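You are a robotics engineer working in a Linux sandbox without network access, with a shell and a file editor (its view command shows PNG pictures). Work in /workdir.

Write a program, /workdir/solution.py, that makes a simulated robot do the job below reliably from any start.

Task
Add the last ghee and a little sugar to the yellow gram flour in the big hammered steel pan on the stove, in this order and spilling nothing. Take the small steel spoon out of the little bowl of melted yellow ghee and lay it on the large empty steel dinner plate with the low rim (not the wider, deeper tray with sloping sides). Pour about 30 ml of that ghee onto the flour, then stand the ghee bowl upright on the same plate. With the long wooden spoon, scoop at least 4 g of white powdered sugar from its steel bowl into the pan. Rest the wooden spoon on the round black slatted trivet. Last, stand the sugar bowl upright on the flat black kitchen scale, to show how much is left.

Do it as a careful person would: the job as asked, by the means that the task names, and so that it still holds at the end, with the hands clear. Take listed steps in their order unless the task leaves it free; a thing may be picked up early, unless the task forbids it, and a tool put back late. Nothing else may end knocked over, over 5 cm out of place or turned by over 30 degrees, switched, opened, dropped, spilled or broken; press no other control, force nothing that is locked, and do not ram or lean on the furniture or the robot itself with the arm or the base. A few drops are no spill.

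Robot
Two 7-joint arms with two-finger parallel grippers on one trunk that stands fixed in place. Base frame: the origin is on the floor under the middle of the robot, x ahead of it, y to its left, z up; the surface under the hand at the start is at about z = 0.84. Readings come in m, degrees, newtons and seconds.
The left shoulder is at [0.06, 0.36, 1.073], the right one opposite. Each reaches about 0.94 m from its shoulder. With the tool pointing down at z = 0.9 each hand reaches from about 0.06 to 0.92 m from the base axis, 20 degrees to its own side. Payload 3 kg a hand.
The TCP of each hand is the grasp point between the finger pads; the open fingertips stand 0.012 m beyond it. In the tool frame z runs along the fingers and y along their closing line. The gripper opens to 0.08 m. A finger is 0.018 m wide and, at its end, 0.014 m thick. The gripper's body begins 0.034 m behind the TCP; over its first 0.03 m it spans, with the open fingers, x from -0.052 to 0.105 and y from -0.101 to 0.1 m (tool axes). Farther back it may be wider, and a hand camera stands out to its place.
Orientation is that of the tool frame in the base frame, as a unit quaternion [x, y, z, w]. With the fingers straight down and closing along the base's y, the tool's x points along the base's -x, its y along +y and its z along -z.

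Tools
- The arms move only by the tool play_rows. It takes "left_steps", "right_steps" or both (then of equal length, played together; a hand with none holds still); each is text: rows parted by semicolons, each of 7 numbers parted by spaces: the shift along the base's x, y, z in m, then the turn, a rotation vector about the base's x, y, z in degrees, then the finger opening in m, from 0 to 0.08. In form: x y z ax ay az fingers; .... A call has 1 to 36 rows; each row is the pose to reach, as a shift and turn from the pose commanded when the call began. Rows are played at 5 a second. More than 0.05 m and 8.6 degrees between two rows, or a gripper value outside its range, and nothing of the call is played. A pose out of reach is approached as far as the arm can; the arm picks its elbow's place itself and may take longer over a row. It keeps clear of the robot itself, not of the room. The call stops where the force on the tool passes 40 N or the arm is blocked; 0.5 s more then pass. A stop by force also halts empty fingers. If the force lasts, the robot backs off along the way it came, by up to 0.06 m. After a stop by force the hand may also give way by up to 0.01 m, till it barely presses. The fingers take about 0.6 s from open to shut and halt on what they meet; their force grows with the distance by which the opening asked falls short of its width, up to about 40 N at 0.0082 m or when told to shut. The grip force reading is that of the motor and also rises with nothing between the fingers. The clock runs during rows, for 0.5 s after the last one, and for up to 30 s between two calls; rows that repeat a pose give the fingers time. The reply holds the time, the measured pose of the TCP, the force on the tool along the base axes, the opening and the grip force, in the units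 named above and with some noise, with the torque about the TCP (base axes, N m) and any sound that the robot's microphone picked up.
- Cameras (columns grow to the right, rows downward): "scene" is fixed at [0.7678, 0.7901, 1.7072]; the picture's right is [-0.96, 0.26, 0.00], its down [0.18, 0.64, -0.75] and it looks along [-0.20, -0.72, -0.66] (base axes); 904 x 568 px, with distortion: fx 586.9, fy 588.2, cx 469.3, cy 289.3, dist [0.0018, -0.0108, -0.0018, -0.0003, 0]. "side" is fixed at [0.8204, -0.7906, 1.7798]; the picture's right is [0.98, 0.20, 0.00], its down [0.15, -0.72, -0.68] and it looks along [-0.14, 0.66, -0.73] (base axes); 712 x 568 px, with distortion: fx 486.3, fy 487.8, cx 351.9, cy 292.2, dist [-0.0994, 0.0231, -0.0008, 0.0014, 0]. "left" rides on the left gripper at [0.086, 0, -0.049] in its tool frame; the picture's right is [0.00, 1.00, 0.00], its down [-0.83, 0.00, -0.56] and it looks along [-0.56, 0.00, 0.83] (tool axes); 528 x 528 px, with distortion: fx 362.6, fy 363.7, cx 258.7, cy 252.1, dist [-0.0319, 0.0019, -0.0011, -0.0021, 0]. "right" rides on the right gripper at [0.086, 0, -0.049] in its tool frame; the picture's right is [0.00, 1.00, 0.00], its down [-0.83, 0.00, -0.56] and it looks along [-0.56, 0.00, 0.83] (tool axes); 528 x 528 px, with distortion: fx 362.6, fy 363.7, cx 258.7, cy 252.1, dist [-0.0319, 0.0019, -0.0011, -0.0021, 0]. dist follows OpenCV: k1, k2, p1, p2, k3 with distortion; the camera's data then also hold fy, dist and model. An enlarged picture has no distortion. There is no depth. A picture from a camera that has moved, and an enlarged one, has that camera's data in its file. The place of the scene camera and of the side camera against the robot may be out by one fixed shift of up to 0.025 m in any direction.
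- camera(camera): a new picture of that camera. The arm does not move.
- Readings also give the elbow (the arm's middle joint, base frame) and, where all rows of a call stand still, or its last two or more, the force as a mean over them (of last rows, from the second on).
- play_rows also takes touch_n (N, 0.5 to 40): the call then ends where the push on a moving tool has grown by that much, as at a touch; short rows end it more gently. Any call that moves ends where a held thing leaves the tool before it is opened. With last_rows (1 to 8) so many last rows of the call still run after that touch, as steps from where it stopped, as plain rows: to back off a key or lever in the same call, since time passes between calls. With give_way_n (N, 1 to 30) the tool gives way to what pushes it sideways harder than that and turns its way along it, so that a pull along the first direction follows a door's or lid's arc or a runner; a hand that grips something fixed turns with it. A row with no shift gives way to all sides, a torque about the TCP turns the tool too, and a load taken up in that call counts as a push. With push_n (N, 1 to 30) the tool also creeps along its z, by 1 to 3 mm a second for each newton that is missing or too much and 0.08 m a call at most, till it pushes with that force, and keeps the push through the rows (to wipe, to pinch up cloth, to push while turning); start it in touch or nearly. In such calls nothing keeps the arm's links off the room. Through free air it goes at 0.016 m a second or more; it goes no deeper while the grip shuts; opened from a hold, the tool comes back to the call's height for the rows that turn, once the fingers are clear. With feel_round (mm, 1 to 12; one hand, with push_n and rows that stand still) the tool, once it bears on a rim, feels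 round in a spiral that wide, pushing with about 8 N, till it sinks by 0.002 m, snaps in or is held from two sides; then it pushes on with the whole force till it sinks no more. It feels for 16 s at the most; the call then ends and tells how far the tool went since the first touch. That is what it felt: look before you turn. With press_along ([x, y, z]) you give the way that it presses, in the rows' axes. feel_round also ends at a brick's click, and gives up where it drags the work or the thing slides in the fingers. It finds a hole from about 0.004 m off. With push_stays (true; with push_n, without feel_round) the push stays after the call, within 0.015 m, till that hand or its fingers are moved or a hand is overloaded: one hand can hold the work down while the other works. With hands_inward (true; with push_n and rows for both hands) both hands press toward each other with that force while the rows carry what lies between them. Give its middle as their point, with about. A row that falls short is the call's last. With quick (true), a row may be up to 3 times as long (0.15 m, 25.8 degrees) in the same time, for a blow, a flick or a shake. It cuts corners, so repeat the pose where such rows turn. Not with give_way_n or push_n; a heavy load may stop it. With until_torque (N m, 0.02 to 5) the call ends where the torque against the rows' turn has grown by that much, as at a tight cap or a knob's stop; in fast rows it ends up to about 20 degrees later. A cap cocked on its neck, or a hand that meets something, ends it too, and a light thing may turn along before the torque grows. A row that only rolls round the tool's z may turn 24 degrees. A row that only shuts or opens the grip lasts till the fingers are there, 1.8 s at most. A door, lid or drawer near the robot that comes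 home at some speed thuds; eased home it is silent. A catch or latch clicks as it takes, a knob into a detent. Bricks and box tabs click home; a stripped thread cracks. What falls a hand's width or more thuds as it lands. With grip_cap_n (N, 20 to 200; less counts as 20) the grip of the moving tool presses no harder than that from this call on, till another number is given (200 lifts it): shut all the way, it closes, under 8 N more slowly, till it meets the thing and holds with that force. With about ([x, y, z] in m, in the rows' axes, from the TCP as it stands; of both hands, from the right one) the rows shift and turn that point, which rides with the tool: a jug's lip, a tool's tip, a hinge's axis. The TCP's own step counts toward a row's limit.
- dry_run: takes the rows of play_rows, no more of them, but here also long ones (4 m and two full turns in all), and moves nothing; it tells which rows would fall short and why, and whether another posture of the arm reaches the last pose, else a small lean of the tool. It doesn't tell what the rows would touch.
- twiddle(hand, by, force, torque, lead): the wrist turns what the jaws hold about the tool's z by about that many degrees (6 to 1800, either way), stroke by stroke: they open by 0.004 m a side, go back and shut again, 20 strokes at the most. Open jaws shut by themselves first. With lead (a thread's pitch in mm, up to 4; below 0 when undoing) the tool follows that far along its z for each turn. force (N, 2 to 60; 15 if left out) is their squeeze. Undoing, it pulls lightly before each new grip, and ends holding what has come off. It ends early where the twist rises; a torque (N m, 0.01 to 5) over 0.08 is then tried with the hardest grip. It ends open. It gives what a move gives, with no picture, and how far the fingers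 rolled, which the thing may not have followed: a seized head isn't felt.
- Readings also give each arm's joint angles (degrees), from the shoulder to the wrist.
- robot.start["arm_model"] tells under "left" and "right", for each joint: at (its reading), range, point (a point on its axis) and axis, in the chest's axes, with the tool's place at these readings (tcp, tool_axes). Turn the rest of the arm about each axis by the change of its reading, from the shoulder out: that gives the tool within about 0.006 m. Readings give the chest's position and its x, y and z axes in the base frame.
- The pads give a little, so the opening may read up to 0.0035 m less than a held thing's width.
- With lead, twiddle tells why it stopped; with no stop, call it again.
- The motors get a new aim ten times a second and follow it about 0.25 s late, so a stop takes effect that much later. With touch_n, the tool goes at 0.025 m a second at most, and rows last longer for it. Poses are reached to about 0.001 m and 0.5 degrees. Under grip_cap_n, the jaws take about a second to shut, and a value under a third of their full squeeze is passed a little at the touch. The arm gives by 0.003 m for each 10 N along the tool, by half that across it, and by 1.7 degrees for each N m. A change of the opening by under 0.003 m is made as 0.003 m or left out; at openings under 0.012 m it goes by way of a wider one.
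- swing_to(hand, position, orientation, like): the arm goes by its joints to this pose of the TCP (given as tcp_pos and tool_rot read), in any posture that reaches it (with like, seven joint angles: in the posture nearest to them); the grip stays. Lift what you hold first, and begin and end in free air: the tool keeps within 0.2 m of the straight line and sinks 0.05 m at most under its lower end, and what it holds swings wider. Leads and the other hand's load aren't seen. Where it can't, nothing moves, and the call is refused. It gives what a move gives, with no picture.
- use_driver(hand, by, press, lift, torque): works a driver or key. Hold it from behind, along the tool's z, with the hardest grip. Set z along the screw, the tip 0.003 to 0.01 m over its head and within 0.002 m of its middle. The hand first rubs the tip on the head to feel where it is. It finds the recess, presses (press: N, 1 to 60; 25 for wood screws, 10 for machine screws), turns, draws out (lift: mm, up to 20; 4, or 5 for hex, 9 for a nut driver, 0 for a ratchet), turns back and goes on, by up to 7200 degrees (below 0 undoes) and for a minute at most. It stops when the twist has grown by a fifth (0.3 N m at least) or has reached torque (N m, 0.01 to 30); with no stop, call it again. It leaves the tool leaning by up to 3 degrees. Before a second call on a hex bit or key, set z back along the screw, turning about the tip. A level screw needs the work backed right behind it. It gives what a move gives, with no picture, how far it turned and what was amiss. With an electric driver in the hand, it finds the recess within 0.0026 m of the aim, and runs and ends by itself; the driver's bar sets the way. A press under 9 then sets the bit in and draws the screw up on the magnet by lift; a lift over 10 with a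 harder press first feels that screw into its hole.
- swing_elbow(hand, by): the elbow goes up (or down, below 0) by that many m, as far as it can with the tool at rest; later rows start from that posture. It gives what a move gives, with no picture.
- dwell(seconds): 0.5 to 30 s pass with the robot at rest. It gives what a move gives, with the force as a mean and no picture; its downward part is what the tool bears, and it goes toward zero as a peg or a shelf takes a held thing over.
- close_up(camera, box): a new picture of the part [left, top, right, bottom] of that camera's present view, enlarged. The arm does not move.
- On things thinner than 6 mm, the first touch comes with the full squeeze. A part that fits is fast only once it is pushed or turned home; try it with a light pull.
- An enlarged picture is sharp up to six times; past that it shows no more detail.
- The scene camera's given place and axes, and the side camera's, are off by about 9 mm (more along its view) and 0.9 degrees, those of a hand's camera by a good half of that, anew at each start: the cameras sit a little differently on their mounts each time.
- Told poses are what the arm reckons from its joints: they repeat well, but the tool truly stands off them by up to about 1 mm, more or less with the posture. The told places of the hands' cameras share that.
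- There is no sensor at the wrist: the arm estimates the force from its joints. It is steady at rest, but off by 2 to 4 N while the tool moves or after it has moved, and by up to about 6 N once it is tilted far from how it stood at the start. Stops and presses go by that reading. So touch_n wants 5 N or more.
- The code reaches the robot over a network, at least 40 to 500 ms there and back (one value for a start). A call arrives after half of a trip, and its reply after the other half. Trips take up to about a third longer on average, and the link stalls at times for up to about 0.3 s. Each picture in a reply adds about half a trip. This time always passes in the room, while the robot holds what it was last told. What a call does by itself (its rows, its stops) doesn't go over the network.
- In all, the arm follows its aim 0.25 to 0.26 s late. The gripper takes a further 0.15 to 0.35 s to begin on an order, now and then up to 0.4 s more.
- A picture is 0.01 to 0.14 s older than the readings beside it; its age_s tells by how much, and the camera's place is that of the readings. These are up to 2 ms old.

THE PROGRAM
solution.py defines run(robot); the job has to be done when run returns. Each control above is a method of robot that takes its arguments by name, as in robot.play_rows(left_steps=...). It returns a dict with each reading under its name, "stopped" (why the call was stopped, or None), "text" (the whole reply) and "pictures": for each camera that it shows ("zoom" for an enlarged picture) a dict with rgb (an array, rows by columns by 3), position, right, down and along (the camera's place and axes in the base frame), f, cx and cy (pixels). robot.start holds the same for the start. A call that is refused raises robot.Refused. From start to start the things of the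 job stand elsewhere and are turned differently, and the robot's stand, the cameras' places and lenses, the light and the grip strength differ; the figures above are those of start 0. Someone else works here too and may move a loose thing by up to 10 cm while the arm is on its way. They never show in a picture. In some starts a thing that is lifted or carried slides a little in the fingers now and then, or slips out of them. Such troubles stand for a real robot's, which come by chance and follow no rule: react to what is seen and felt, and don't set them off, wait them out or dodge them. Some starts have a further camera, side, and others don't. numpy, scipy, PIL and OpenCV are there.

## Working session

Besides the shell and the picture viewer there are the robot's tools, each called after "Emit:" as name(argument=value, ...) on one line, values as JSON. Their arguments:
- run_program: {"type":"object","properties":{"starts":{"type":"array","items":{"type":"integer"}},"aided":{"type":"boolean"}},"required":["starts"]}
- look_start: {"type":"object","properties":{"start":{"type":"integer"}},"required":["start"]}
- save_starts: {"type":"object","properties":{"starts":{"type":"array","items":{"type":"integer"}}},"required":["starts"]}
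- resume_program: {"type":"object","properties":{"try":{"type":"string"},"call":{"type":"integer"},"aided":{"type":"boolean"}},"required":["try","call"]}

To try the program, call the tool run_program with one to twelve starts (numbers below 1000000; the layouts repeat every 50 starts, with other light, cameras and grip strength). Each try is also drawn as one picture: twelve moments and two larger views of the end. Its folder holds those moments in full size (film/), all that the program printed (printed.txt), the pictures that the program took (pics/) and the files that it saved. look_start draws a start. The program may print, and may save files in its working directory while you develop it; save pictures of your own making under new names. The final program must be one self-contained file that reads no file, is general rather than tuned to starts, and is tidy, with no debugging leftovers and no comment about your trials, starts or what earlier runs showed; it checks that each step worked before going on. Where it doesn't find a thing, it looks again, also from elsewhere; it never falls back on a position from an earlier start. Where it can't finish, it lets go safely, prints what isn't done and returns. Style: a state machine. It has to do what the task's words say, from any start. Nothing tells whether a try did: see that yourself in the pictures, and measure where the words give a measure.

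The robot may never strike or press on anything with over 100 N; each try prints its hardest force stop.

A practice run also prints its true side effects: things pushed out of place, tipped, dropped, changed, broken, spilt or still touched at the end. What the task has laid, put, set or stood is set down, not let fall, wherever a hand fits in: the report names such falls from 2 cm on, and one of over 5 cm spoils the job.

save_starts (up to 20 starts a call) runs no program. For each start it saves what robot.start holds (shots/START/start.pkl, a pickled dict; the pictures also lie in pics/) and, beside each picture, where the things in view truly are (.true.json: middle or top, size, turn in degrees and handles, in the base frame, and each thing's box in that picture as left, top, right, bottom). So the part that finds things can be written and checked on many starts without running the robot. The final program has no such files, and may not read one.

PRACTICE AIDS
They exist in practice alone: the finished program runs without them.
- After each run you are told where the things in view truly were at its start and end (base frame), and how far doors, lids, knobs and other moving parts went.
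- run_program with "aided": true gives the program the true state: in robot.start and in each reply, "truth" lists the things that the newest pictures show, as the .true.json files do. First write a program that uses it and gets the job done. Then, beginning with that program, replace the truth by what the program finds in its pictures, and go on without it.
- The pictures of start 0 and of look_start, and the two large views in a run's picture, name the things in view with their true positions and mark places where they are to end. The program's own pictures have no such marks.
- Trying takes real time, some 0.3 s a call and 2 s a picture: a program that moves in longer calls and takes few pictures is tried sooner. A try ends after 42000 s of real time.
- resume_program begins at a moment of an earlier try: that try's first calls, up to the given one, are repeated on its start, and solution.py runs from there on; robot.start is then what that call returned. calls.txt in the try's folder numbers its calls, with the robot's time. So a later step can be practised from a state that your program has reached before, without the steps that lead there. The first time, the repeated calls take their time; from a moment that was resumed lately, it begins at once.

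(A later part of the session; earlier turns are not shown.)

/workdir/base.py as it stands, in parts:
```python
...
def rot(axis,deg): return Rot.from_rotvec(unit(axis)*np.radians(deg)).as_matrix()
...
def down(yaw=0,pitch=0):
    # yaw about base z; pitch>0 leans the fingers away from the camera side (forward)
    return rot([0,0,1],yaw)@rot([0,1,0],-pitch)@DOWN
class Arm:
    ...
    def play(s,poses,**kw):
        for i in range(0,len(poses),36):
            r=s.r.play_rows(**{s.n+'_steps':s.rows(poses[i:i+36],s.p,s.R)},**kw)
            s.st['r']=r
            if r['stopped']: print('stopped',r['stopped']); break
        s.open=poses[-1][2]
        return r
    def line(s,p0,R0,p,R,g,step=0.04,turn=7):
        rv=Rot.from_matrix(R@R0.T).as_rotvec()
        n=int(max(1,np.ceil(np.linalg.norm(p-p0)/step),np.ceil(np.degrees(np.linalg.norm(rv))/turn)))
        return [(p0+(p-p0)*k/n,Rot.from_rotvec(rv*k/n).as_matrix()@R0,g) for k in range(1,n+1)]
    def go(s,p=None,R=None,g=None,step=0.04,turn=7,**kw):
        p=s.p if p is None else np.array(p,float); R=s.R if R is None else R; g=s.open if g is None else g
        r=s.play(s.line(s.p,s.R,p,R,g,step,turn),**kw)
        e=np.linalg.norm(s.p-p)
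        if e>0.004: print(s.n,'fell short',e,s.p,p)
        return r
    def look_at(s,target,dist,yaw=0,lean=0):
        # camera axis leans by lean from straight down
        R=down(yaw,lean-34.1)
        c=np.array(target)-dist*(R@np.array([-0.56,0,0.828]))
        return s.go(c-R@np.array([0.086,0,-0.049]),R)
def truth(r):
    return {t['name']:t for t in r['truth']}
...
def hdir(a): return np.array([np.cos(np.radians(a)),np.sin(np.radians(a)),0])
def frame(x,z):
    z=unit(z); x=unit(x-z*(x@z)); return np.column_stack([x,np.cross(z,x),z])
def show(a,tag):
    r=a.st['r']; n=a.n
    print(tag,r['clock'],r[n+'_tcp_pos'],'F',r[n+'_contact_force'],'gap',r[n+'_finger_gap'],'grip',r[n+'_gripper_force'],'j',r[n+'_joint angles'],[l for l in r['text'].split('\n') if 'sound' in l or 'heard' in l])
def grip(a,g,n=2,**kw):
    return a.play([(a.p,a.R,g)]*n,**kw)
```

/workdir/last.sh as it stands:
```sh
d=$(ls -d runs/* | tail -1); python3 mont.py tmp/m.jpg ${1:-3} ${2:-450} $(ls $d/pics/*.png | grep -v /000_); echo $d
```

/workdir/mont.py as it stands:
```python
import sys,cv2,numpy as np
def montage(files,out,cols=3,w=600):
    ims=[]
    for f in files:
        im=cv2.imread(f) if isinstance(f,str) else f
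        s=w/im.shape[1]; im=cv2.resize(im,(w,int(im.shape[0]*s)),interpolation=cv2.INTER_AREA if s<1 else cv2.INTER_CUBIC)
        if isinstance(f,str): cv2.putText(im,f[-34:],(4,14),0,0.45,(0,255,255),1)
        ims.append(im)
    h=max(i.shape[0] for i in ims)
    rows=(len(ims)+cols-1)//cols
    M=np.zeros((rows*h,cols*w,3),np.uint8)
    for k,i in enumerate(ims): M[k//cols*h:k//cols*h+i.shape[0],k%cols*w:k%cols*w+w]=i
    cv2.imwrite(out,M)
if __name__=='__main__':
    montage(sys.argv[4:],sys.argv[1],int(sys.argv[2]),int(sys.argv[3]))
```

Emit:
run_program(starts=[0], aided=true)

```text
start 0: the program ran to its end; ended at 32 s after 23 calls; force stops 0; side effects: none; picture: runs/006_start0/film.png
truly, at the start (base frame, m): steel ghee spoon middle [0.611, -0.071, 0.875], turned -140.0 degrees; steel dinner plate middle [0.43, -0.12, 0.854], turned -90.0 degrees; steel ghee bowl middle [0.638, -0.054, 0.864], turned -90.0 degrees; hammered steel kadhai pan middle [0.95, 0.15, 1.001], turned -90.0 degrees; wooden spoon middle [0.447, 0.092, 0.859], turned -90.0 degrees; steel sugar bowl middle [0.585, 0.203, 0.871], turned 165.0 degrees; trivet middle [0.45, -0.418, 0.849], turned 109.0 degrees; kitchen scale pan top [0.438, 0.39, 0.858], turned -90.0 degrees
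truly, at the end (base frame, m): steel ghee spoon middle [0.376, -0.119, 0.846], turned -89.0 degrees; steel dinner plate middle [0.43, -0.12, 0.854], turned -90.0 degrees; steel ghee bowl middle [0.638, -0.054, 0.864], turned -90.0 degrees; hammered steel kadhai pan middle [0.95, 0.15, 1.001], turned -90.0 degrees; wooden spoon middle [0.447, 0.092, 0.859], turned -90.0 degrees; steel sugar bowl middle [0.585, 0.203, 0.871], turned 165.0 degrees; trivet middle [0.45, -0.418, 0.849], turned 109.0 degrees; kitchen scale pan top [0.438, 0.39, 0.858], turned -90.0 degrees; kitchen scale middle [0.42, 0.39, 0.849], turned -90.0 degrees
truly, parts that move: left gas knob turns from 0 (shut) to 180 (open) degrees: -0 at the start, -0 to -0 on the way, -0 at the end; middle gas knob turns from 0 (shut) to 180 (open) degrees: -0 at the start, -0 to -0 on the way, -0 at the end; right gas knob turns from 0 (shut) to 180 (open) degrees: -0 at the start, -0 to -0 on the way, -0 at the end
at 6.3 [0.5825, -0.0961, 0.9059] F [-0.2, 0.7, 0.0] gap 0.0347 grip 0.1 j [21.6, 34.8, 8.5, 91.2, -9.6, 83.3, -6.6] []
shut 8.0 [0.5825, -0.096, 0.9059] F [-0.3, 0.6, -0.2] gap 0.0119 grip 39.9 j [21.6, 34.8, 8.5, 91.2, -9.6, 83.3, -6.6] []
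up 13.6 [0.5789, -0.099, 0.9811] F [-0.3, 0.2, 0.6] gap 0.0119 grip 39.7 j [21.3, 29.0, 8.9, 89.1, -8.8, 91.2, -7.6] []
stopped stopped in row 6 (right hand): the force on the tool changed by as much as was asked; the commanded pose now lies on the row's line, as far along as the tool got
right fell short 0.010904586191139968 [ 0.3753 -0.1681  0.8559] [ 0.375 -0.168  0.845]
down 19.7 [0.3753, -0.1681, 0.8559] F [0.6, 0.6, 0.1] gap 0.0119 grip 40.1 j [20.9, -2.8, 10.8, 162.0, 1.1, 20.5, -59.0] []
```

```bash
cd /workdir; sh last.sh 4 420
```

```text
runs/006_start0
```

View /workdir/tmp/m.jpg

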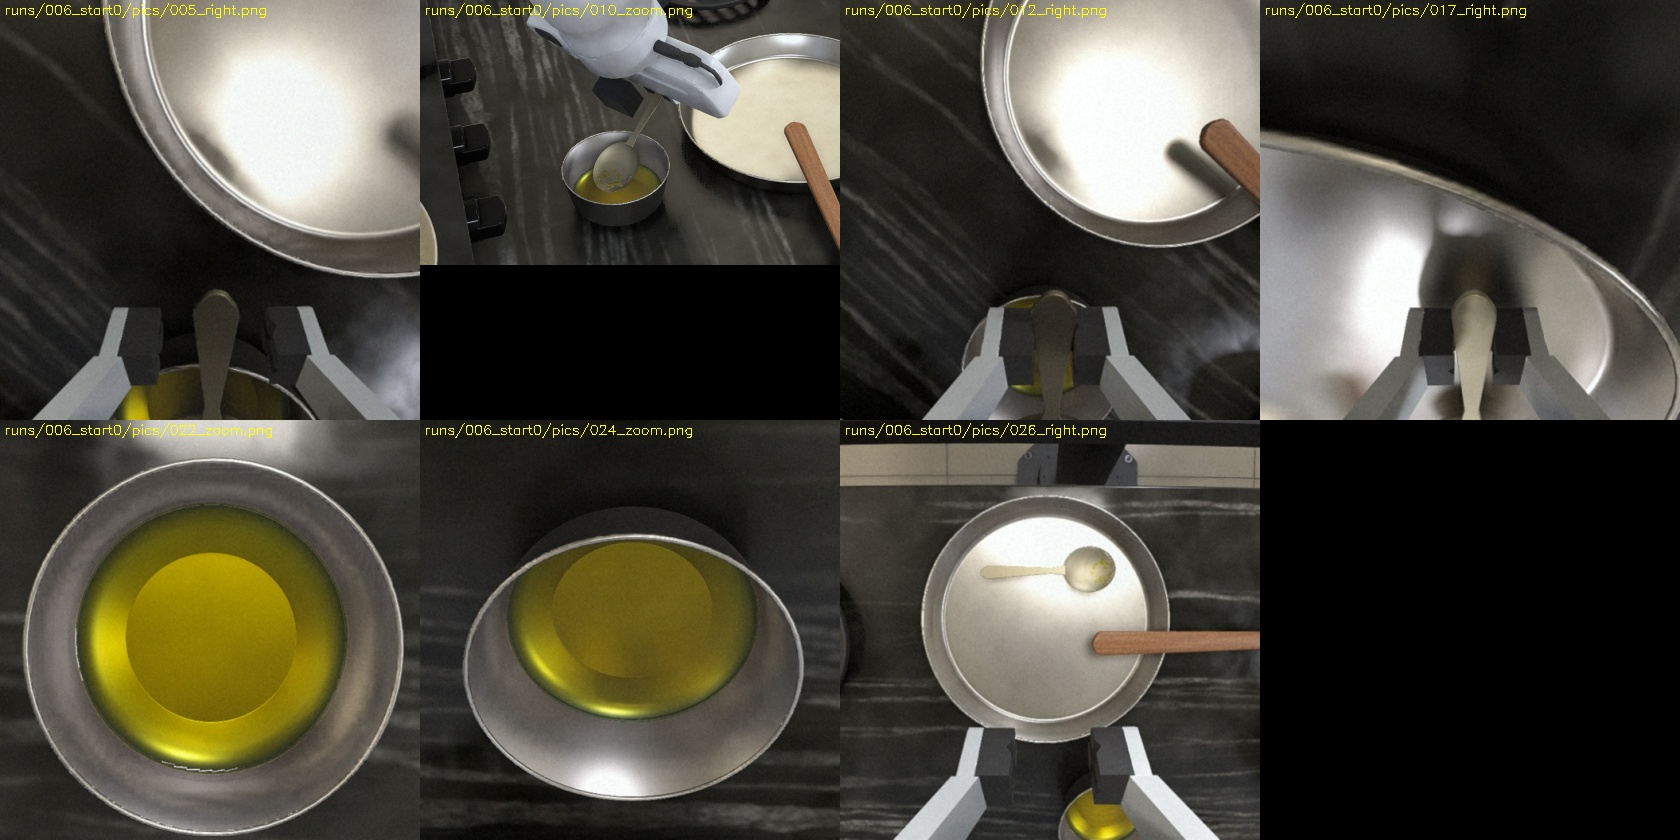

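```bash
cd /workdir; cat > body.py <<'E'
def run(robot):
    st={'r':robot.start}
    L=Arm(robot,'left',st); Rr=Arm(robot,'right',st)
    log=[]
    def keep(tag,r):
        log.append((tag,{k:v for k,v in r.items()}))
    g=np.array([0.6385,-0.054,0.888]); pan=np.array([0.95,0.15,1.041]); sc=np.array([0.445,0.39,0.906])
    # bowl frame: x = tool x heading, z up, origin rim centre
    def B(a): return rot(Z,a)
    s=np.radians(13)
    pg=np.array([0,0.0495,-0.011]); Rg=frame(np.array([1.,0,0]),np.array([0,-np.sin(s),-np.cos(s)]))
    def tool(c,Rb): return c+Rb@pg,Rb@Rg
    def mv(c,Rb,**kw): return L.go(*tool(np.array(c),Rb),**kw)
    L.go([0.5,0.3,1.2],down(-100)); 
    def pick(c,a):
        mv(c+[0,0,0.08],B(a),g=0.03); mv(c,B(a),step=0.02); grip(L,0,3); show(L,'shut')
    def weigh():
        mv(sc+[0,0,0.2],B(0),step=0.025,turn=4); mv(sc+[0,0,0.01],B(0),step=0.02); mv(sc-[0,0,0.005],B(0),step=0.003,touch_n=5); show(L,'set')
        grip(L,0.025); L.go(L.p+[0,0,0.08])
        p,R=L.p,L.R
        L.look_at(sc-[0,0,.03],0.2,-180,5)
        keep('lv',robot.close_up(camera='left',box=[130,120,390,380]))
        L.look_at(sc-[0,0,.03],0.22,-180,35)
        keep('lv2',robot.close_up(camera='left',box=[130,120,390,380]))
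        L.look_at([0.335,0.39,0.858],0.25,-180,5)
        keep('w',robot.close_up(camera='left',box=[190,190,330,310]))
        L.go(p,R)
    pick(g,-40)
    keep('held0',robot.camera(camera='left'))
    mv(g+[0,0,0.2],B(-40),step=0.015)
    keep('held1',robot.camera(camera='left'))
    weigh()
    for ang,hold in ((52,3),(60,1),(60,6),(66,4),(72,4),(80,4)):
        c=np.array(truth(robot.camera(camera='left'))['steel ghee bowl']['centre'])+[0,0,0.024]
        pick(c,0)
        a=-12
        mv([c[0],c[1],1.13],B(0),step=0.02)
        lip=pan+hdir(a)*-0.055; l0=np.array([-0.053,0,0])
        def pose(th):
            Rb=B(a)@rot([0,1,0],-th); q=lip.copy(); q[2]=np.interp(th,[0,45],[1.125,1.08]); q+=hdir(a)*np.interp(th,[0,35],[-0.14,0])
            return (*tool(q-Rb@l0,Rb),0)
        L.go(*pose(0)[:2],step=0.02); show(L,'pre')
        ths=list(np.arange(4,41,4))+list(np.linspace(41,ang,int((ang-40)/1.5)))
        L.play([pose(t) for t in ths]); show(L,'tilt'); print('err',L.p-pose(ang)[0],np.degrees(Rot.from_matrix(L.R@pose(ang)[1].T).magnitude()))
        if ang in(52,66): keep('pour',robot.close_up(camera='scene',box=[100,170,400,450])); keep('pourh',robot.camera(camera='left'))
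        robot.dwell(seconds=hold)
        L.play([pose(t) for t in np.linspace(ang,0,16)[1:]])
        weigh()
    pickle.dump(log,open('log.pkl','wb'))
E
cat base.py body.py > solution.py; tail -3 runs/006_start0/calls.txt
```

```text
21 28.9 s play_rows
22 28.9 s camera
23 31.5 s play_rows
```

Emit:
resume_program(try="runs/006_start0", call=23, aided=true)

```text
start 0: the program crashed; ended at 82 s after 30 calls; force stops 0; side effects: ghee bowl is still touched; picture: runs/007_start0/film.png
truly, at the start (base frame, m): steel ghee spoon middle [0.611, -0.071, 0.875], turned -140.0 degrees; steel dinner plate middle [0.43, -0.12, 0.854], turned -90.0 degrees; steel ghee bowl middle [0.638, -0.054, 0.864], turned -90.0 degrees; hammered steel kadhai pan middle [0.95, 0.15, 1.001], turned -90.0 degrees; wooden spoon middle [0.447, 0.092, 0.859], turned -90.0 degrees; steel sugar bowl middle [0.585, 0.203, 0.871], turned 165.0 degrees; trivet middle [0.45, -0.418, 0.849], turned 109.0 degrees; kitchen scale pan top [0.438, 0.39, 0.858], turned -90.0 degrees
truly, at the end (base frame, m): steel ghee spoon middle [0.376, -0.119, 0.846], turned -89.0 degrees; steel dinner plate middle [0.43, -0.12, 0.854], turned -90.0 degrees; steel ghee bowl middle [0.802, 0.186, 1.102], turned -63.0 degrees; hammered steel kadhai pan middle [0.95, 0.15, 1.001], turned -90.0 degrees; wooden spoon middle [0.447, 0.092, 0.859], turned -90.0 degrees; steel sugar bowl middle [0.585, 0.203, 0.871], turned 165.0 degrees; trivet middle [0.45, -0.418, 0.849], turned 109.0 degrees; kitchen scale pan top [0.438, 0.39, 0.858], turned -90.0 degrees; black pan support middle [0.942, 0.153, 0.943], turned -54.0 degrees; left gas knob middle [0.777, -0.017, 0.889], turned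 to -0.0 degrees (shut 0.0, open 180.0); steel almond bowl middle [0.615, 0.385, 0.86], turned -90.0 degrees; steel cashew bowl middle [0.62, 0.495, 0.86], turned -90.0 degrees; middle gas knob middle [0.777, -0.126, 0.889], turned to -0.0 degrees (shut 0.0, open 180.0)
truly, parts that move: left gas knob turns from 0 (shut) to 180 (open) degrees: -0 at the start, -0 to -0 on the way, -0 at the end; middle gas knob turns from 0 (shut) to 180 (open) degrees: -0 at the start, -0 to -0 on the way, -0 at the end; right gas knob turns from 0 (shut) to 180 (open) degrees: -0 at the start, -0 to -0 on the way, -0 at the end; kitchen scale tare button slides from 0 (shut) to 2 (open) mm: -0 at the start, -0 to -0 on the way, -0 at the end
shut 42.4 [0.6703, -0.0158, 0.8764] F [0.1, -0.2, 0.2] gap 0.0031 grip 39.8 j [31.8, 43.9, -3.7, 82.1, 17.9, 57.8, -201.1] []
stopped stopped in row 6 (left hand): the force on the tool changed by as much as was asked; the commanded pose now lies on the row's line, as far along as the tool got
left fell short 0.004419275958796831 [0.4454 0.4396 0.8944] [0.445  0.4395 0.89  ]
set 55.0 [0.4454, 0.4396, 0.8944] F [0.9, 0.8, 0.4] gap 0.0031 grip 39.7 j [20.1, -6.1, -35.4, 154.6, 15.9, 35.0, -208.7] []
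left fell short 0.052627013818115444 [0.3578 0.3913 1.0183] [0.30534271 0.39       1.02231812]
shut 69.6 [0.4437, 0.4393, 0.8951] F [-0.1, 0.4, 1.3] gap 0.0031 grip 39.6 j [65.2, -71.4, -89.2, 149.5, -68.0, 67.5, -150.5] []
left fell short 0.015493321082107315 [0.8079 0.2355 1.1131] [0.82139467 0.22794177 1.114     ]
pre 77.7 [0.8079, 0.2355, 1.1131] F [0.9, 1.2, -0.4] gap 0.0031 grip 40.1 j [163.9, -67.4, -96.2, 34.7, -58.9, 102.8, -168.7] []
tilt 78.4 [0.8105, 0.2347, 1.1137] F [0.6, -0.7, -0.3] gap 0.0031 grip 39.6 j [162.9, -67.4, -95.6, 36.1, -58.9, 101.5, -168.3] []
err [-0.13638922  0.03343292 -0.00129229] 51.03492737660232
Traceback (most recent call last):
  File "solution.py", line 99, in run
    L.play([pose(t) for t in np.linspace(ang,0,16)[1:]])
    ~~~~~~^^^^^^^^^^^^^^^^^^^^^^^^^^^^^^^^^^^^^^^^^^^^^^
  File "solution.py", line 22, in play
    r=s.r.play_rows(**{s.n+'_steps':s.rows(poses[i:i+36],s.p,s.R)},**kw)
Refused: row 1 steps farther than a row can; nothing moved
```

```bash
cd /workdir; python3 - <<'E'
s=open('body.py').read()
s=s.replace('B(0)','B(90)').replace('-180,','-90,').replace('pick(g,-40)','pick(g,90)').replace('B(-40)','B(90)').replace('pick(c,0)','pick(c,90)').replace('down(-100)','down(-60)')
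s=s.replace("a=-12","a=-13").replace("Rb=B(a)@rot","Rb=B(a+47)@rot").replace("[0,35],[-0.14,0]","[0,35],[-0.16,0]")
open('body.py','w').write(s)
E
cat base.py body.py > solution.py
```

```text
(no output)
```

Emit:
resume_program(try="runs/006_start0", call=23, aided=true)

```text
start 0: the program ran to its end; ended at 323 s after 149 calls; force stops 0; side effects: none; picture: runs/008_start0/film.png
truly, at the start (base frame, m): steel ghee spoon middle [0.611, -0.071, 0.875], turned -140.0 degrees; steel dinner plate middle [0.43, -0.12, 0.854], turned -90.0 degrees; steel ghee bowl middle [0.638, -0.054, 0.864], turned -90.0 degrees; hammered steel kadhai pan middle [0.95, 0.15, 1.001], turned -90.0 degrees; wooden spoon middle [0.447, 0.092, 0.859], turned -90.0 degrees; steel sugar bowl middle [0.585, 0.203, 0.871], turned 165.0 degrees; trivet middle [0.45, -0.418, 0.849], turned 109.0 degrees; kitchen scale pan top [0.438, 0.39, 0.858], turned -90.0 degrees
truly, at the end (base frame, m): steel ghee spoon middle [0.376, -0.119, 0.846], turned -89.0 degrees; steel dinner plate middle [0.43, -0.12, 0.854], turned -90.0 degrees; steel ghee bowl middle [0.445, 0.389, 0.882], turned -90.0 degrees; hammered steel kadhai pan middle [0.95, 0.15, 1.001], turned -90.0 degrees; wooden spoon middle [0.447, 0.092, 0.859], turned -90.0 degrees; steel sugar bowl middle [0.585, 0.203, 0.871], turned 165.0 degrees; trivet middle [0.45, -0.418, 0.849], turned 109.0 degrees; kitchen scale pan top [0.438, 0.39, 0.858], turned -90.0 degrees; kitchen scale middle [0.42, 0.39, 0.849], turned -90.0 degrees; kitchen scale tare button middle [0.334, 0.335, 0.859], slid to -0.0 (shut 0.0, open 0.002); steel almond bowl middle [0.615, 0.385, 0.86], turned -90.0 degrees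; steel cashew bowl middle [0.62, 0.495, 0.86], turned -90.0 degrees; steel raisin bowl middle [0.61, 0.605, 0.86], turned -90.0 degrees; tall steel besan tin lid middle [0.7, -0.65, 0.965], turned -90.0 degrees
truly, parts that move: kitchen scale tare button slides from 0 (shut) to 2 (open) mm: -0 at the start, -0 to -0 on the way, -0 at the end; left gas knob turns from 0 (shut) to 180 (open) degrees: -0 at the start, -0 to -0 on the way, -0 at the end; middle gas knob turns from 0 (shut) to 180 (open) degrees: -0 at the start, -0 to -0 on the way, -0 at the end; right gas knob turns from 0 (shut) to 180 (open) degrees: -0 at the start, -0 to -0 on the way, -0 at the end; dial turns from 0 (shut) to 355 (open) degrees: 0 at the start, 0 to 0 on the way, 0 at the end
38.6, 12.9, -69.6] []
shut 194.7 [0.3955, 0.3907, 0.8949] F [1.5, 0.0, 0.6] gap 0.0031 grip 39.6 j [17.6, -19.7, -34.3, 173.4, -36.1, 13.0, -71.7] []
pre 202.2 [0.7573, 0.2698, 1.1133] F [0.1, 0.1, -1.5] gap 0.0031 grip 39.8 j [38.0, 27.7, -42.4, 83.8, 30.9, 69.8, -155.4] []
tilt 208.2 [0.8943, 0.2208, 1.1245] F [0.8, -4.2, 0.3] gap 0.0031 grip 39.8 j [55.4, 58.7, -65.1, 82.4, 19.5, 8.6, -137.9] []
err [-0.00063219 -0.00028354  0.00055619] 0.3532511189765822
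stopped stopped in row 5 (left hand): the force on the tool changed by as much as was asked; the commanded pose now lies on the row's line, as far along as the tool got
left fell short 0.004619523784980376 [0.3958 0.3897 0.8946] [0.3955 0.39   0.89  ]
set 224.6 [0.3958, 0.3897, 0.8946] F [0.6, 0.0, 1.3] gap 0.0031 grip 40.0 j [19.9, -19.9, -37.4, 173.2, -38.8, 13.0, -69.7] []
shut 238.0 [0.396, 0.3896, 0.8942] F [1.1, -1.2, 0.5] gap 0.0031 grip 40.1 j [18.4, -19.5, -35.2, 173.4, -36.2, 12.6, -71.2] []
pre 245.5 [0.7574, 0.2689, 1.1138] F [-0.3, -0.1, 0.6] gap 0.0031 grip 39.7 j [38.3, 28.0, -43.0, 83.3, 31.4, 70.5, -155.6] []
tilt 252.3 [0.8909, 0.218, 1.1274] F [-0.1, -4.4, -0.7] gap 0.0031 grip 40.3 j [58.2, 63.9, -70.3, 84.5, 21.7, 3.4, -135.3] []
err [-8.05701984e-05 -4.18138278e-04  3.93191574e-04] 0.49212991311000104
stopped stopped in row 6 (left hand): the force on the tool changed by as much as was asked; the commanded pose now lies on the row's line, as far along as the tool got
left fell short 0.004012480529547779 [0.3954 0.3903 0.894 ] [0.3955 0.39   0.89  ]
set 268.9 [0.3954, 0.3903, 0.894] F [0.3, -0.2, 1.0] gap 0.0031 grip 40.4 j [20.7, -20.0, -38.6, 173.2, -39.2, 13.1, -69.8] []
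shut 282.2 [0.3942, 0.39, 0.895] F [0.6, 0.4, 0.8] gap 0.0031 grip 40.1 j [18.7, -20.2, -36.0, 173.6, -37.3, 13.0, -71.4] []
pre 289.9 [0.7579, 0.2687, 1.1132] F [0.7, -0.4, -1.3] gap 0.0031 grip 40.0 j [39.0, 28.1, -43.8, 83.8, 32.1, 70.0, -156.0] []
tilt 297.7 [0.8852, 0.2144, 1.1306] F [-0.2, -4.6, -1.3] gap 0.0031 grip 40.0 j [61.3, 72.5, -77.8, 86.7, 24.0, -1.2, -130.4] []
err [-0.00014039 -0.00021379  0.00031532] 0.08925499478417266
stopped stopped in row 6 (left hand): the force on the tool changed by as much as was asked; the commanded pose now lies on the row's line, as far along as the tool got
left fell short 0.004837354648979155 [0.3955 0.3894 0.8948] [0.3955 0.39   0.89  ]
set 314.0 [0.3955, 0.3894, 0.8948] F [0.7, -0.4, 0.4] gap 0.0031 grip 40.1 j [20.4, -20.2, -38.0, 173.1, -40.2, 13.4, -69.0] []
```

```bash
cd /workdir; cat > t3.py <<'E'
import pickle,sys,cv2,numpy as np
from mont import montage
log=pickle.load(open('runs/008_start0/log.pkl','rb'))
def im(r): return np.ascontiguousarray(list(r['pictures'].values())[0]['rgb'][...,::-1])
g=lambda t:[im(r) for k,r in log if k==t]
montage(g('lv')+g('lv2')+[cv2.rotate(i,cv2.ROTATE_90_CLOCKWISE) for i in g('w')],'tmp/m.jpg',7,250)
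montage(g('held0')+g('held1')+g('pour')+g('pourh'),'tmp/m2.jpg',3,450)
E
python3 t3.py
```

```text
(no output)
```

View /workdir/tmp/m.jpg

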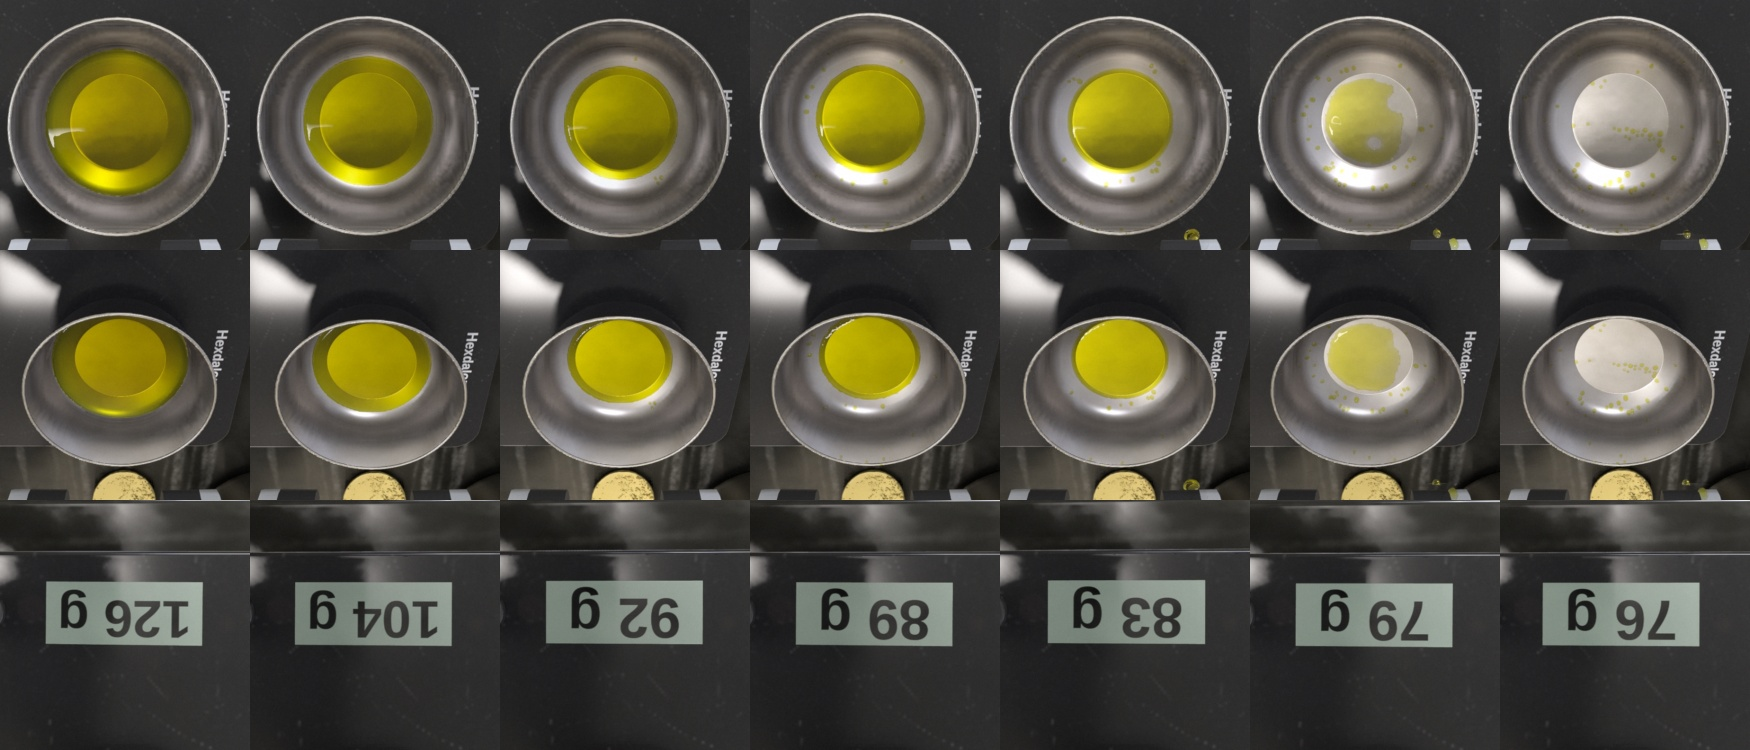

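View /workdir/tmp/m2.jpg

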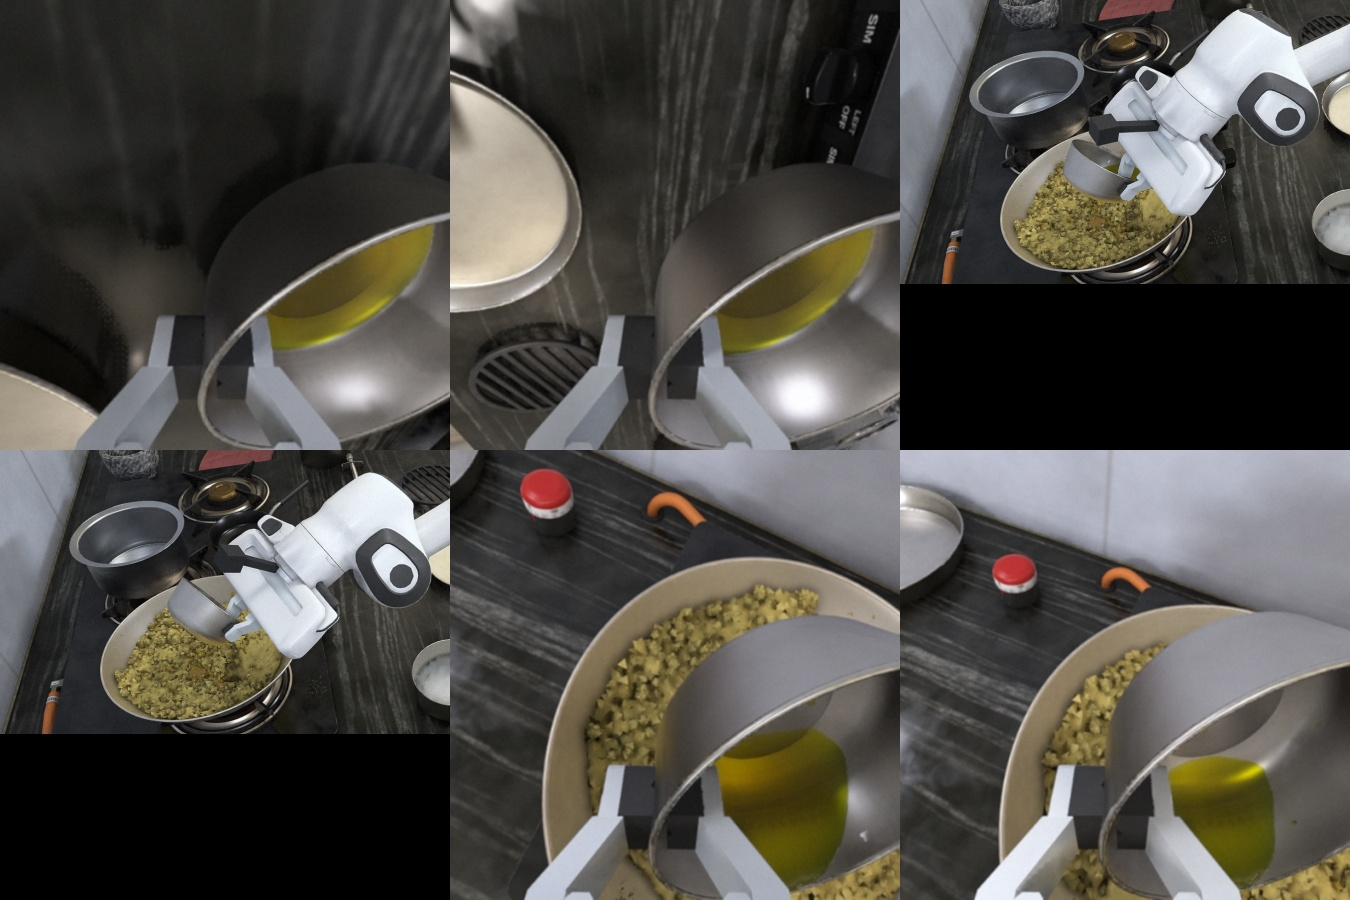

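```bash
cd /workdir; cat > body.py <<'E'
def run(robot):
    st={'r':robot.start}
    L=Arm(robot,'left',st); Rr=Arm(robot,'right',st)
    log=[]
    def keep(tag,r):
        log.append((tag,{k:v for k,v in r.items()}))
    s0=np.array([0.585,0.203,0.902]); pan=np.array([0.95,0.15,1.041]); sc=np.array([0.445,0.39,0.92])
    def B(a): return rot(Z,a)
    s=np.radians(5)
    pg=np.array([0,-0.0675,-0.009]); Rg=frame(np.array([1.,0,0]),np.array([0,np.sin(s),-np.cos(s)]))
    def tool(c,Rb): return c+Rb@pg,Rb@Rg
    def mv(c,Rb,**kw): return L.go(*tool(np.array(c),Rb),**kw)
    def move(a,b):
        mv(a+[0,0,0.08],B(120),g=0.03); mv(a,B(120),step=0.02); grip(L,0,3); show(L,'shut')
        mv([a[0],a[1],0.98],B(120),step=0.015); mv([b[0],b[1],0.98],B(120),step=0.02)
        mv(b+[0,0,0.012],B(120),step=0.02); mv(b-[0,0,0.005],B(120),step=0.003,touch_n=5); show(L,'set')
        grip(L,0.025); L.go(L.p+[0,0,0.1])
    def read():
        L.look_at([0.335,0.39,0.858],0.3,-60,5); keep('w',robot.close_up(camera='left',box=[190,190,330,310]))
    L.go([0.5,0.3,1.2],down(-60))
    move(s0,sc); read(); move(sc,s0)
    L.go([0.5,0.45,1.15],down(-60))
    # wooden spoon frame: origin tip, x toward tip, z up
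    def S(a,pitch,roll=0): return rot(Z,a)@rot([0,1,0],pitch)@rot([1,0,0],roll)
    S0=S(90,6); tip0=np.array([0.447,0.092,0.859])+0.166*S0[:,0]
    lam=np.radians(25); Lg=0.27
    ps=np.array([-Lg,0,0.002]); Rs=frame(np.array([-1.,0,0]),np.array([np.sin(lam),0,-np.cos(lam)]))
    def ts(tip,Sm): return np.array(tip)+Sm@ps,Sm@Rs
    p,R=ts(tip0,S0)
    Rr.go(p+[0,0,0.1],R,0.045); Rr.go(p,step=0.02); keep('at',robot.camera(camera='right')); grip(Rr,0,3); show(Rr,'shut')
    Rr.go(p+[0,0,0.12],step=0.015); keep('up',robot.camera(camera='right')); show(Rr,'up')
    a=50; d=hdir(a); c=np.array([s0[0],s0[1],0])
    def way(pts,step=0.006,turn=2.5,**kw):
        poses=[]; p,R=Rr.p,Rr.R
        for q in pts:
            poses+=Rr.line(p,R,*q,0,step,turn); p,R=q
        return Rr.play(poses,**kw)
    W=lambda x,z,pitch: ts(c+d*x+Z*z,S(a,pitch))
    Rr.go(*W(-0.01,0.96,20),step=0.03); Rr.go(*W(-0.02,0.915,45),step=0.03); show(Rr,'pre')
    L.look_at(s0,0.27,-130,45)
    def pic(t): keep(t,robot.close_up(camera='left',box=[110,100,410,400]))
    pic('s')
    way([W(-0.015,0.885,45),W(0.005,0.858,45)]); show(Rr,'in'); pic('s')
    way([W(0.035,0.855,35),W(0.048,0.860,27)]); show(Rr,'fw'); pic('s')
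    way([W(0.052,0.872,21),W(0.05,0.90,8)]); show(Rr,'lv'); pic('s')
    way([W(0.045,0.92,0)]); robot.dwell(seconds=1); pic('s'); keep('up',robot.camera(camera='right'))
    way([W(0.045,1.09,0)],step=0.012)
    L.go([0.55,0.5,1.25],down(-60,10))
    a2=30; hc=pan+hdir(a2)*-0.055; hc[2]=1.085
    H=lambda roll: ts(hc+0.045*hdir(a2),S(a2,0,roll))
    way([H(0)],step=0.012); show(Rr,'pan')
    L.look_at(hc,0.3,-50,50); pic('p')
    for roll in (-30,-50,-70,-100):
        way([H(roll)],turn=4); robot.dwell(seconds=0.5); show(Rr,'roll'); 
        if roll==-50: pic('p'); L.go([0.5,0.55,1.3],down(-30,10))
        else: keep('p',robot.close_up(camera='scene',box=[120,200,400,440]))
    way([H(-50),H(0)],turn=6,step=0.03); keep('p',robot.close_up(camera='scene',box=[120,200,400,440]))
    Rr.go(*ts([0.7,-0.25,1.1],S(20,0)))
    move(s0,sc); read()
    pickle.dump(log,open('log.pkl','wb'))
E
cat base.py body.py > solution.py
cat > lg.py <<'E'
import pickle,sys,glob,numpy as np
from mont import montage
d=sorted(glob.glob('runs/*'))[-1]
log=pickle.load(open(d+'/log.pkl','rb'))
montage([np.ascontiguousarray(list(r['pictures'].values())[0]['rgb'][...,::-1]) for k,r in log if len(sys.argv)<4 or k in sys.argv[3:]],'tmp/m.jpg',int(sys.argv[1]),int(sys.argv[2]))
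E
```

```text
(no output)
```

Emit:
resume_program(try="runs/006_start0", call=23, aided=true)

```text
start 0: the program ran to its end; ended at 154 s after 74 calls; force stops 0; side effects: wooden spoon is still touched; picture: runs/009_start0/film.png
truly, at the start (base frame, m): steel ghee spoon middle [0.611, -0.071, 0.875], turned -140.0 degrees; steel dinner plate middle [0.43, -0.12, 0.854], turned -90.0 degrees; steel ghee bowl middle [0.638, -0.054, 0.864], turned -90.0 degrees; hammered steel kadhai pan middle [0.95, 0.15, 1.001], turned -90.0 degrees; wooden spoon middle [0.447, 0.092, 0.859], turned -90.0 degrees; steel sugar bowl middle [0.585, 0.203, 0.871], turned 165.0 degrees; trivet middle [0.45, -0.418, 0.849], turned 109.0 degrees; kitchen scale pan top [0.438, 0.39, 0.858], turned -90.0 degrees
truly, at the end (base frame, m): steel ghee spoon middle [0.37, -0.124, 0.846], turned -86.0 degrees; steel dinner plate middle [0.424, -0.122, 0.854], turned -87.0 degrees; steel ghee bowl middle [0.638, -0.054, 0.864], turned -90.0 degrees; hammered steel kadhai pan middle [0.95, 0.15, 1.001], turned -90.0 degrees; wooden spoon middle [0.543, -0.305, 1.091], turned -159.0 degrees; steel sugar bowl middle [0.449, 0.385, 0.889], turned 171.0 degrees; trivet middle [0.45, -0.418, 0.849], turned 109.0 degrees; kitchen scale pan top [0.438, 0.39, 0.858], turned -90.0 degrees; kitchen scale tare button middle [0.334, 0.335, 0.859], slid to -0.0 (shut 0.0, open 0.002); kitchen scale middle [0.42, 0.39, 0.849], turned -90.0 degrees; steel almond bowl middle [0.615, 0.385, 0.86], turned -90.0 degrees; steel gas lighter middle [0.632, -0.526, 0.849], turned -90.0 degrees; steel cashew bowl middle [0.62, 0.495, 0.86], turned -90.0 degrees; right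 gas knob middle [0.777, -0.238, 0.889], turned to -0.0 degrees (shut 0.0, open 180.0); lighter plunger middle [0.632, -0.606, 0.85], slid to -0.0 (shut 0.0, open 0.014); steel raisin bowl middle [0.61, 0.605, 0.86], turned -90.0 degrees
truly, parts that move: left gas knob turns from 0 (shut) to 180 (open) degrees: -0 at the start, -0 to -0 on the way, -0 at the end; middle gas knob turns from 0 (shut) to 180 (open) degrees: -0 at the start, -0 to -0 on the way, -0 at the end; right gas knob turns from 0 (shut) to 180 (open) degrees: -0 at the start, -0 to -0 on the way, -0 at the end; kitchen scale tare button slides from 0 (shut) to 2 (open) mm: -0 at the start, -0 to -0 on the way, -0 at the end; lighter plunger slides from 0 (shut) to 14 (open) mm: -0 at the start, -0 to -0 on the way, -0 at the end
4, -14.9, 144.1, 2.5, 39.5, -70.3] []
stopped stopped in row 6 (left hand): the force on the tool changed by as much as was asked; the commanded pose now lies on the row's line, as far along as the tool got
left fell short 0.004723446210289247 [0.6445 0.237  0.8926] [0.64345671 0.23675    0.888     ]
set 63.3 [0.6445, 0.237, 0.8926] F [-0.4, 0.1, -0.6] gap 0.0031 grip 40.0 j [15.1, 23.5, -4.0, 113.6, 6.6, 47.0, -53.3] []
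right fell short 0.006945519420279228 [ 0.4482 -0.0111  0.8787] [ 0.447      -0.01122122  0.87186   ]
shut 74.6 [0.4507, -0.0117, 0.879] F [2.9, -0.6, 15.1] gap 0.0214 grip 40.0 j [44.1, 12.0, -1.6, 138.5, 42.4, 20.7, -86.2] []
right fell short 0.007983067922288062 [ 0.4431 -0.0115  0.9849] [ 0.447      -0.01122122  0.99186   ]
up 76.8 [0.4431, -0.0115, 0.9849] F [1.2, -0.4, -1.3] gap 0.0214 grip 39.5 j [44.0, -2.5, -3.8, 138.9, 25.9, 33.9, -70.3] []
pre 80.2 [0.4494, 0.0421, 1.1076] F [0.2, 0.0, -1.9] gap 0.0214 grip 40.3 j [45.5, 14.0, 1.1, 92.1, -1.5, 93.9, -3.0] []
in 86.1 [0.4663, 0.0627, 1.0507] F [0.3, -0.4, 1.1] gap 0.0214 grip 40.1 j [45.2, 20.0, 1.5, 91.9, -1.6, 87.7, -3.1] []
fw 89.2 [0.4625, 0.0558, 0.9841] F [-0.4, 0.8, 0.3] gap 0.0214 grip 39.6 j [44.1, 11.9, 1.9, 116.0, -0.7, 54.6, -3.7] []
lv 91.6 [0.4447, 0.0372, 0.9395] F [1.1, -0.7, -1.4] gap 0.0214 grip 40.6 j [43.1, 6.7, 2.9, 138.0, 2.7, 18.2, -6.7] []
pan 106.1 [0.7076, 0.0099, 1.0866] F [0.2, 0.2, -0.8] gap 0.0214 grip 40.4 j [33.2, 22.6, -4.0, 93.8, 2.8, 38.5, -2.1] []
left fell short 0.025748190637011635 [0.7984 0.243  1.2537] [0.81656272 0.22475947 1.25430656]
roll 111.4 [0.7073, 0.0115, 1.0868] F [0.2, 0.2, -1.6] gap 0.0214 grip 40.2 j [49.0, 24.9, -17.7, 92.3, -32.3, 43.2, 17.4] []
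roll 114.3 [0.7064, 0.0107, 1.0866] F [0.0, 1.2, -1.9] gap 0.0214 grip 40.0 j [57.9, 28.3, -24.5, 91.0, -51.8, 50.4, 26.8] []
roll 121.3 [0.707, 0.0117, 1.0853] F [1.0, -0.6, -3.4] gap 0.0214 grip 39.7 j [64.6, 33.9, -29.5, 89.2, -66.6, 59.8, 31.4] []
roll 124.7 [0.7068, 0.0117, 1.0849] F [1.7, -1.6, -2.9] gap 0.0214 grip 40.0 j [73.1, 44.2, -38.1, 89.4, -84.2, 71.2, 34.9] []
shut 140.7 [0.6443, 0.2361, 0.8921] F [0.0, 0.8, 1.2] gap 0.0031 grip 39.7 j [11.7, 23.4, -0.4, 113.9, 4.3, 46.3, -51.9] []
stopped stopped in row 6 (left hand): the force on the tool changed by as much as was asked; the commanded pose now lies on the row's line, as far along as the tool got
set 148.6 [0.5038, 0.4236, 0.9098] F [0.4, -0.6, -3.1] gap 0.0031 grip 39.3 j [0.4, 0.9, -9.0, 143.6, 3.3, 40.4, -71.2] []
```

```bash
cd /workdir; python3 lg.py 5 350; grep -v -e '^stopped' -e 'fell short 0.00' $(ls -d runs/* | tail -1)/printed.txt | head -12 | cut -c1-170
```

```text
shut 39.0 [0.6446, 0.237, 0.8929] F [1.5, 0.9, 1.3] gap 0.0031 grip 39.8 j [17.1, 23.4, -6.1, 113.9, 7.5, 46.5, -54.2] []
set 46.7 [0.5035, 0.4239, 0.9106] F [1.4, 0.6, -2.3] gap 0.0031 grip 39.9 j [6.1, 0.6, -14.8, 143.8, 3.5, 40.1, -71.8] []
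shut 55.6 [0.5035, 0.4235, 0.9109] F [0.9, 0.6, 0.3] gap 0.0031 grip 40.0 j [6.4, 0.4, -14.9, 144.1, 2.5, 39.5, -70.3] []
set 63.3 [0.6445, 0.237, 0.8926] F [-0.4, 0.1, -0.6] gap 0.0031 grip 40.0 j [15.1, 23.5, -4.0, 113.6, 6.6, 47.0, -53.3] []
shut 74.6 [0.4507, -0.0117, 0.879] F [2.9, -0.6, 15.1] gap 0.0214 grip 40.0 j [44.1, 12.0, -1.6, 138.5, 42.4, 20.7, -86.2] []
up 76.8 [0.4431, -0.0115, 0.9849] F [1.2, -0.4, -1.3] gap 0.0214 grip 39.5 j [44.0, -2.5, -3.8, 138.9, 25.9, 33.9, -70.3] []
pre 80.2 [0.4494, 0.0421, 1.1076] F [0.2, 0.0, -1.9] gap 0.0214 grip 40.3 j [45.5, 14.0, 1.1, 92.1, -1.5, 93.9, -3.0] []
in 86.1 [0.4663, 0.0627, 1.0507] F [0.3, -0.4, 1.1] gap 0.0214 grip 40.1 j [45.2, 20.0, 1.5, 91.9, -1.6, 87.7, -3.1] []
fw 89.2 [0.4625, 0.0558, 0.9841] F [-0.4, 0.8, 0.3] gap 0.0214 grip 39.6 j [44.1, 11.9, 1.9, 116.0, -0.7, 54.6, -3.7] []
lv 91.6 [0.4447, 0.0372, 0.9395] F [1.1, -0.7, -1.4] gap 0.0214 grip 40.6 j [43.1, 6.7, 2.9, 138.0, 2.7, 18.2, -6.7] []
pan 106.1 [0.7076, 0.0099, 1.0866] F [0.2, 0.2, -0.8] gap 0.0214 grip 40.4 j [33.2, 22.6, -4.0, 93.8, 2.8, 38.5, -2.1] []
left fell short 0.025748190637011635 [0.7984 0.243  1.2537] [0.81656272 0.22475947 1.25430656]
```

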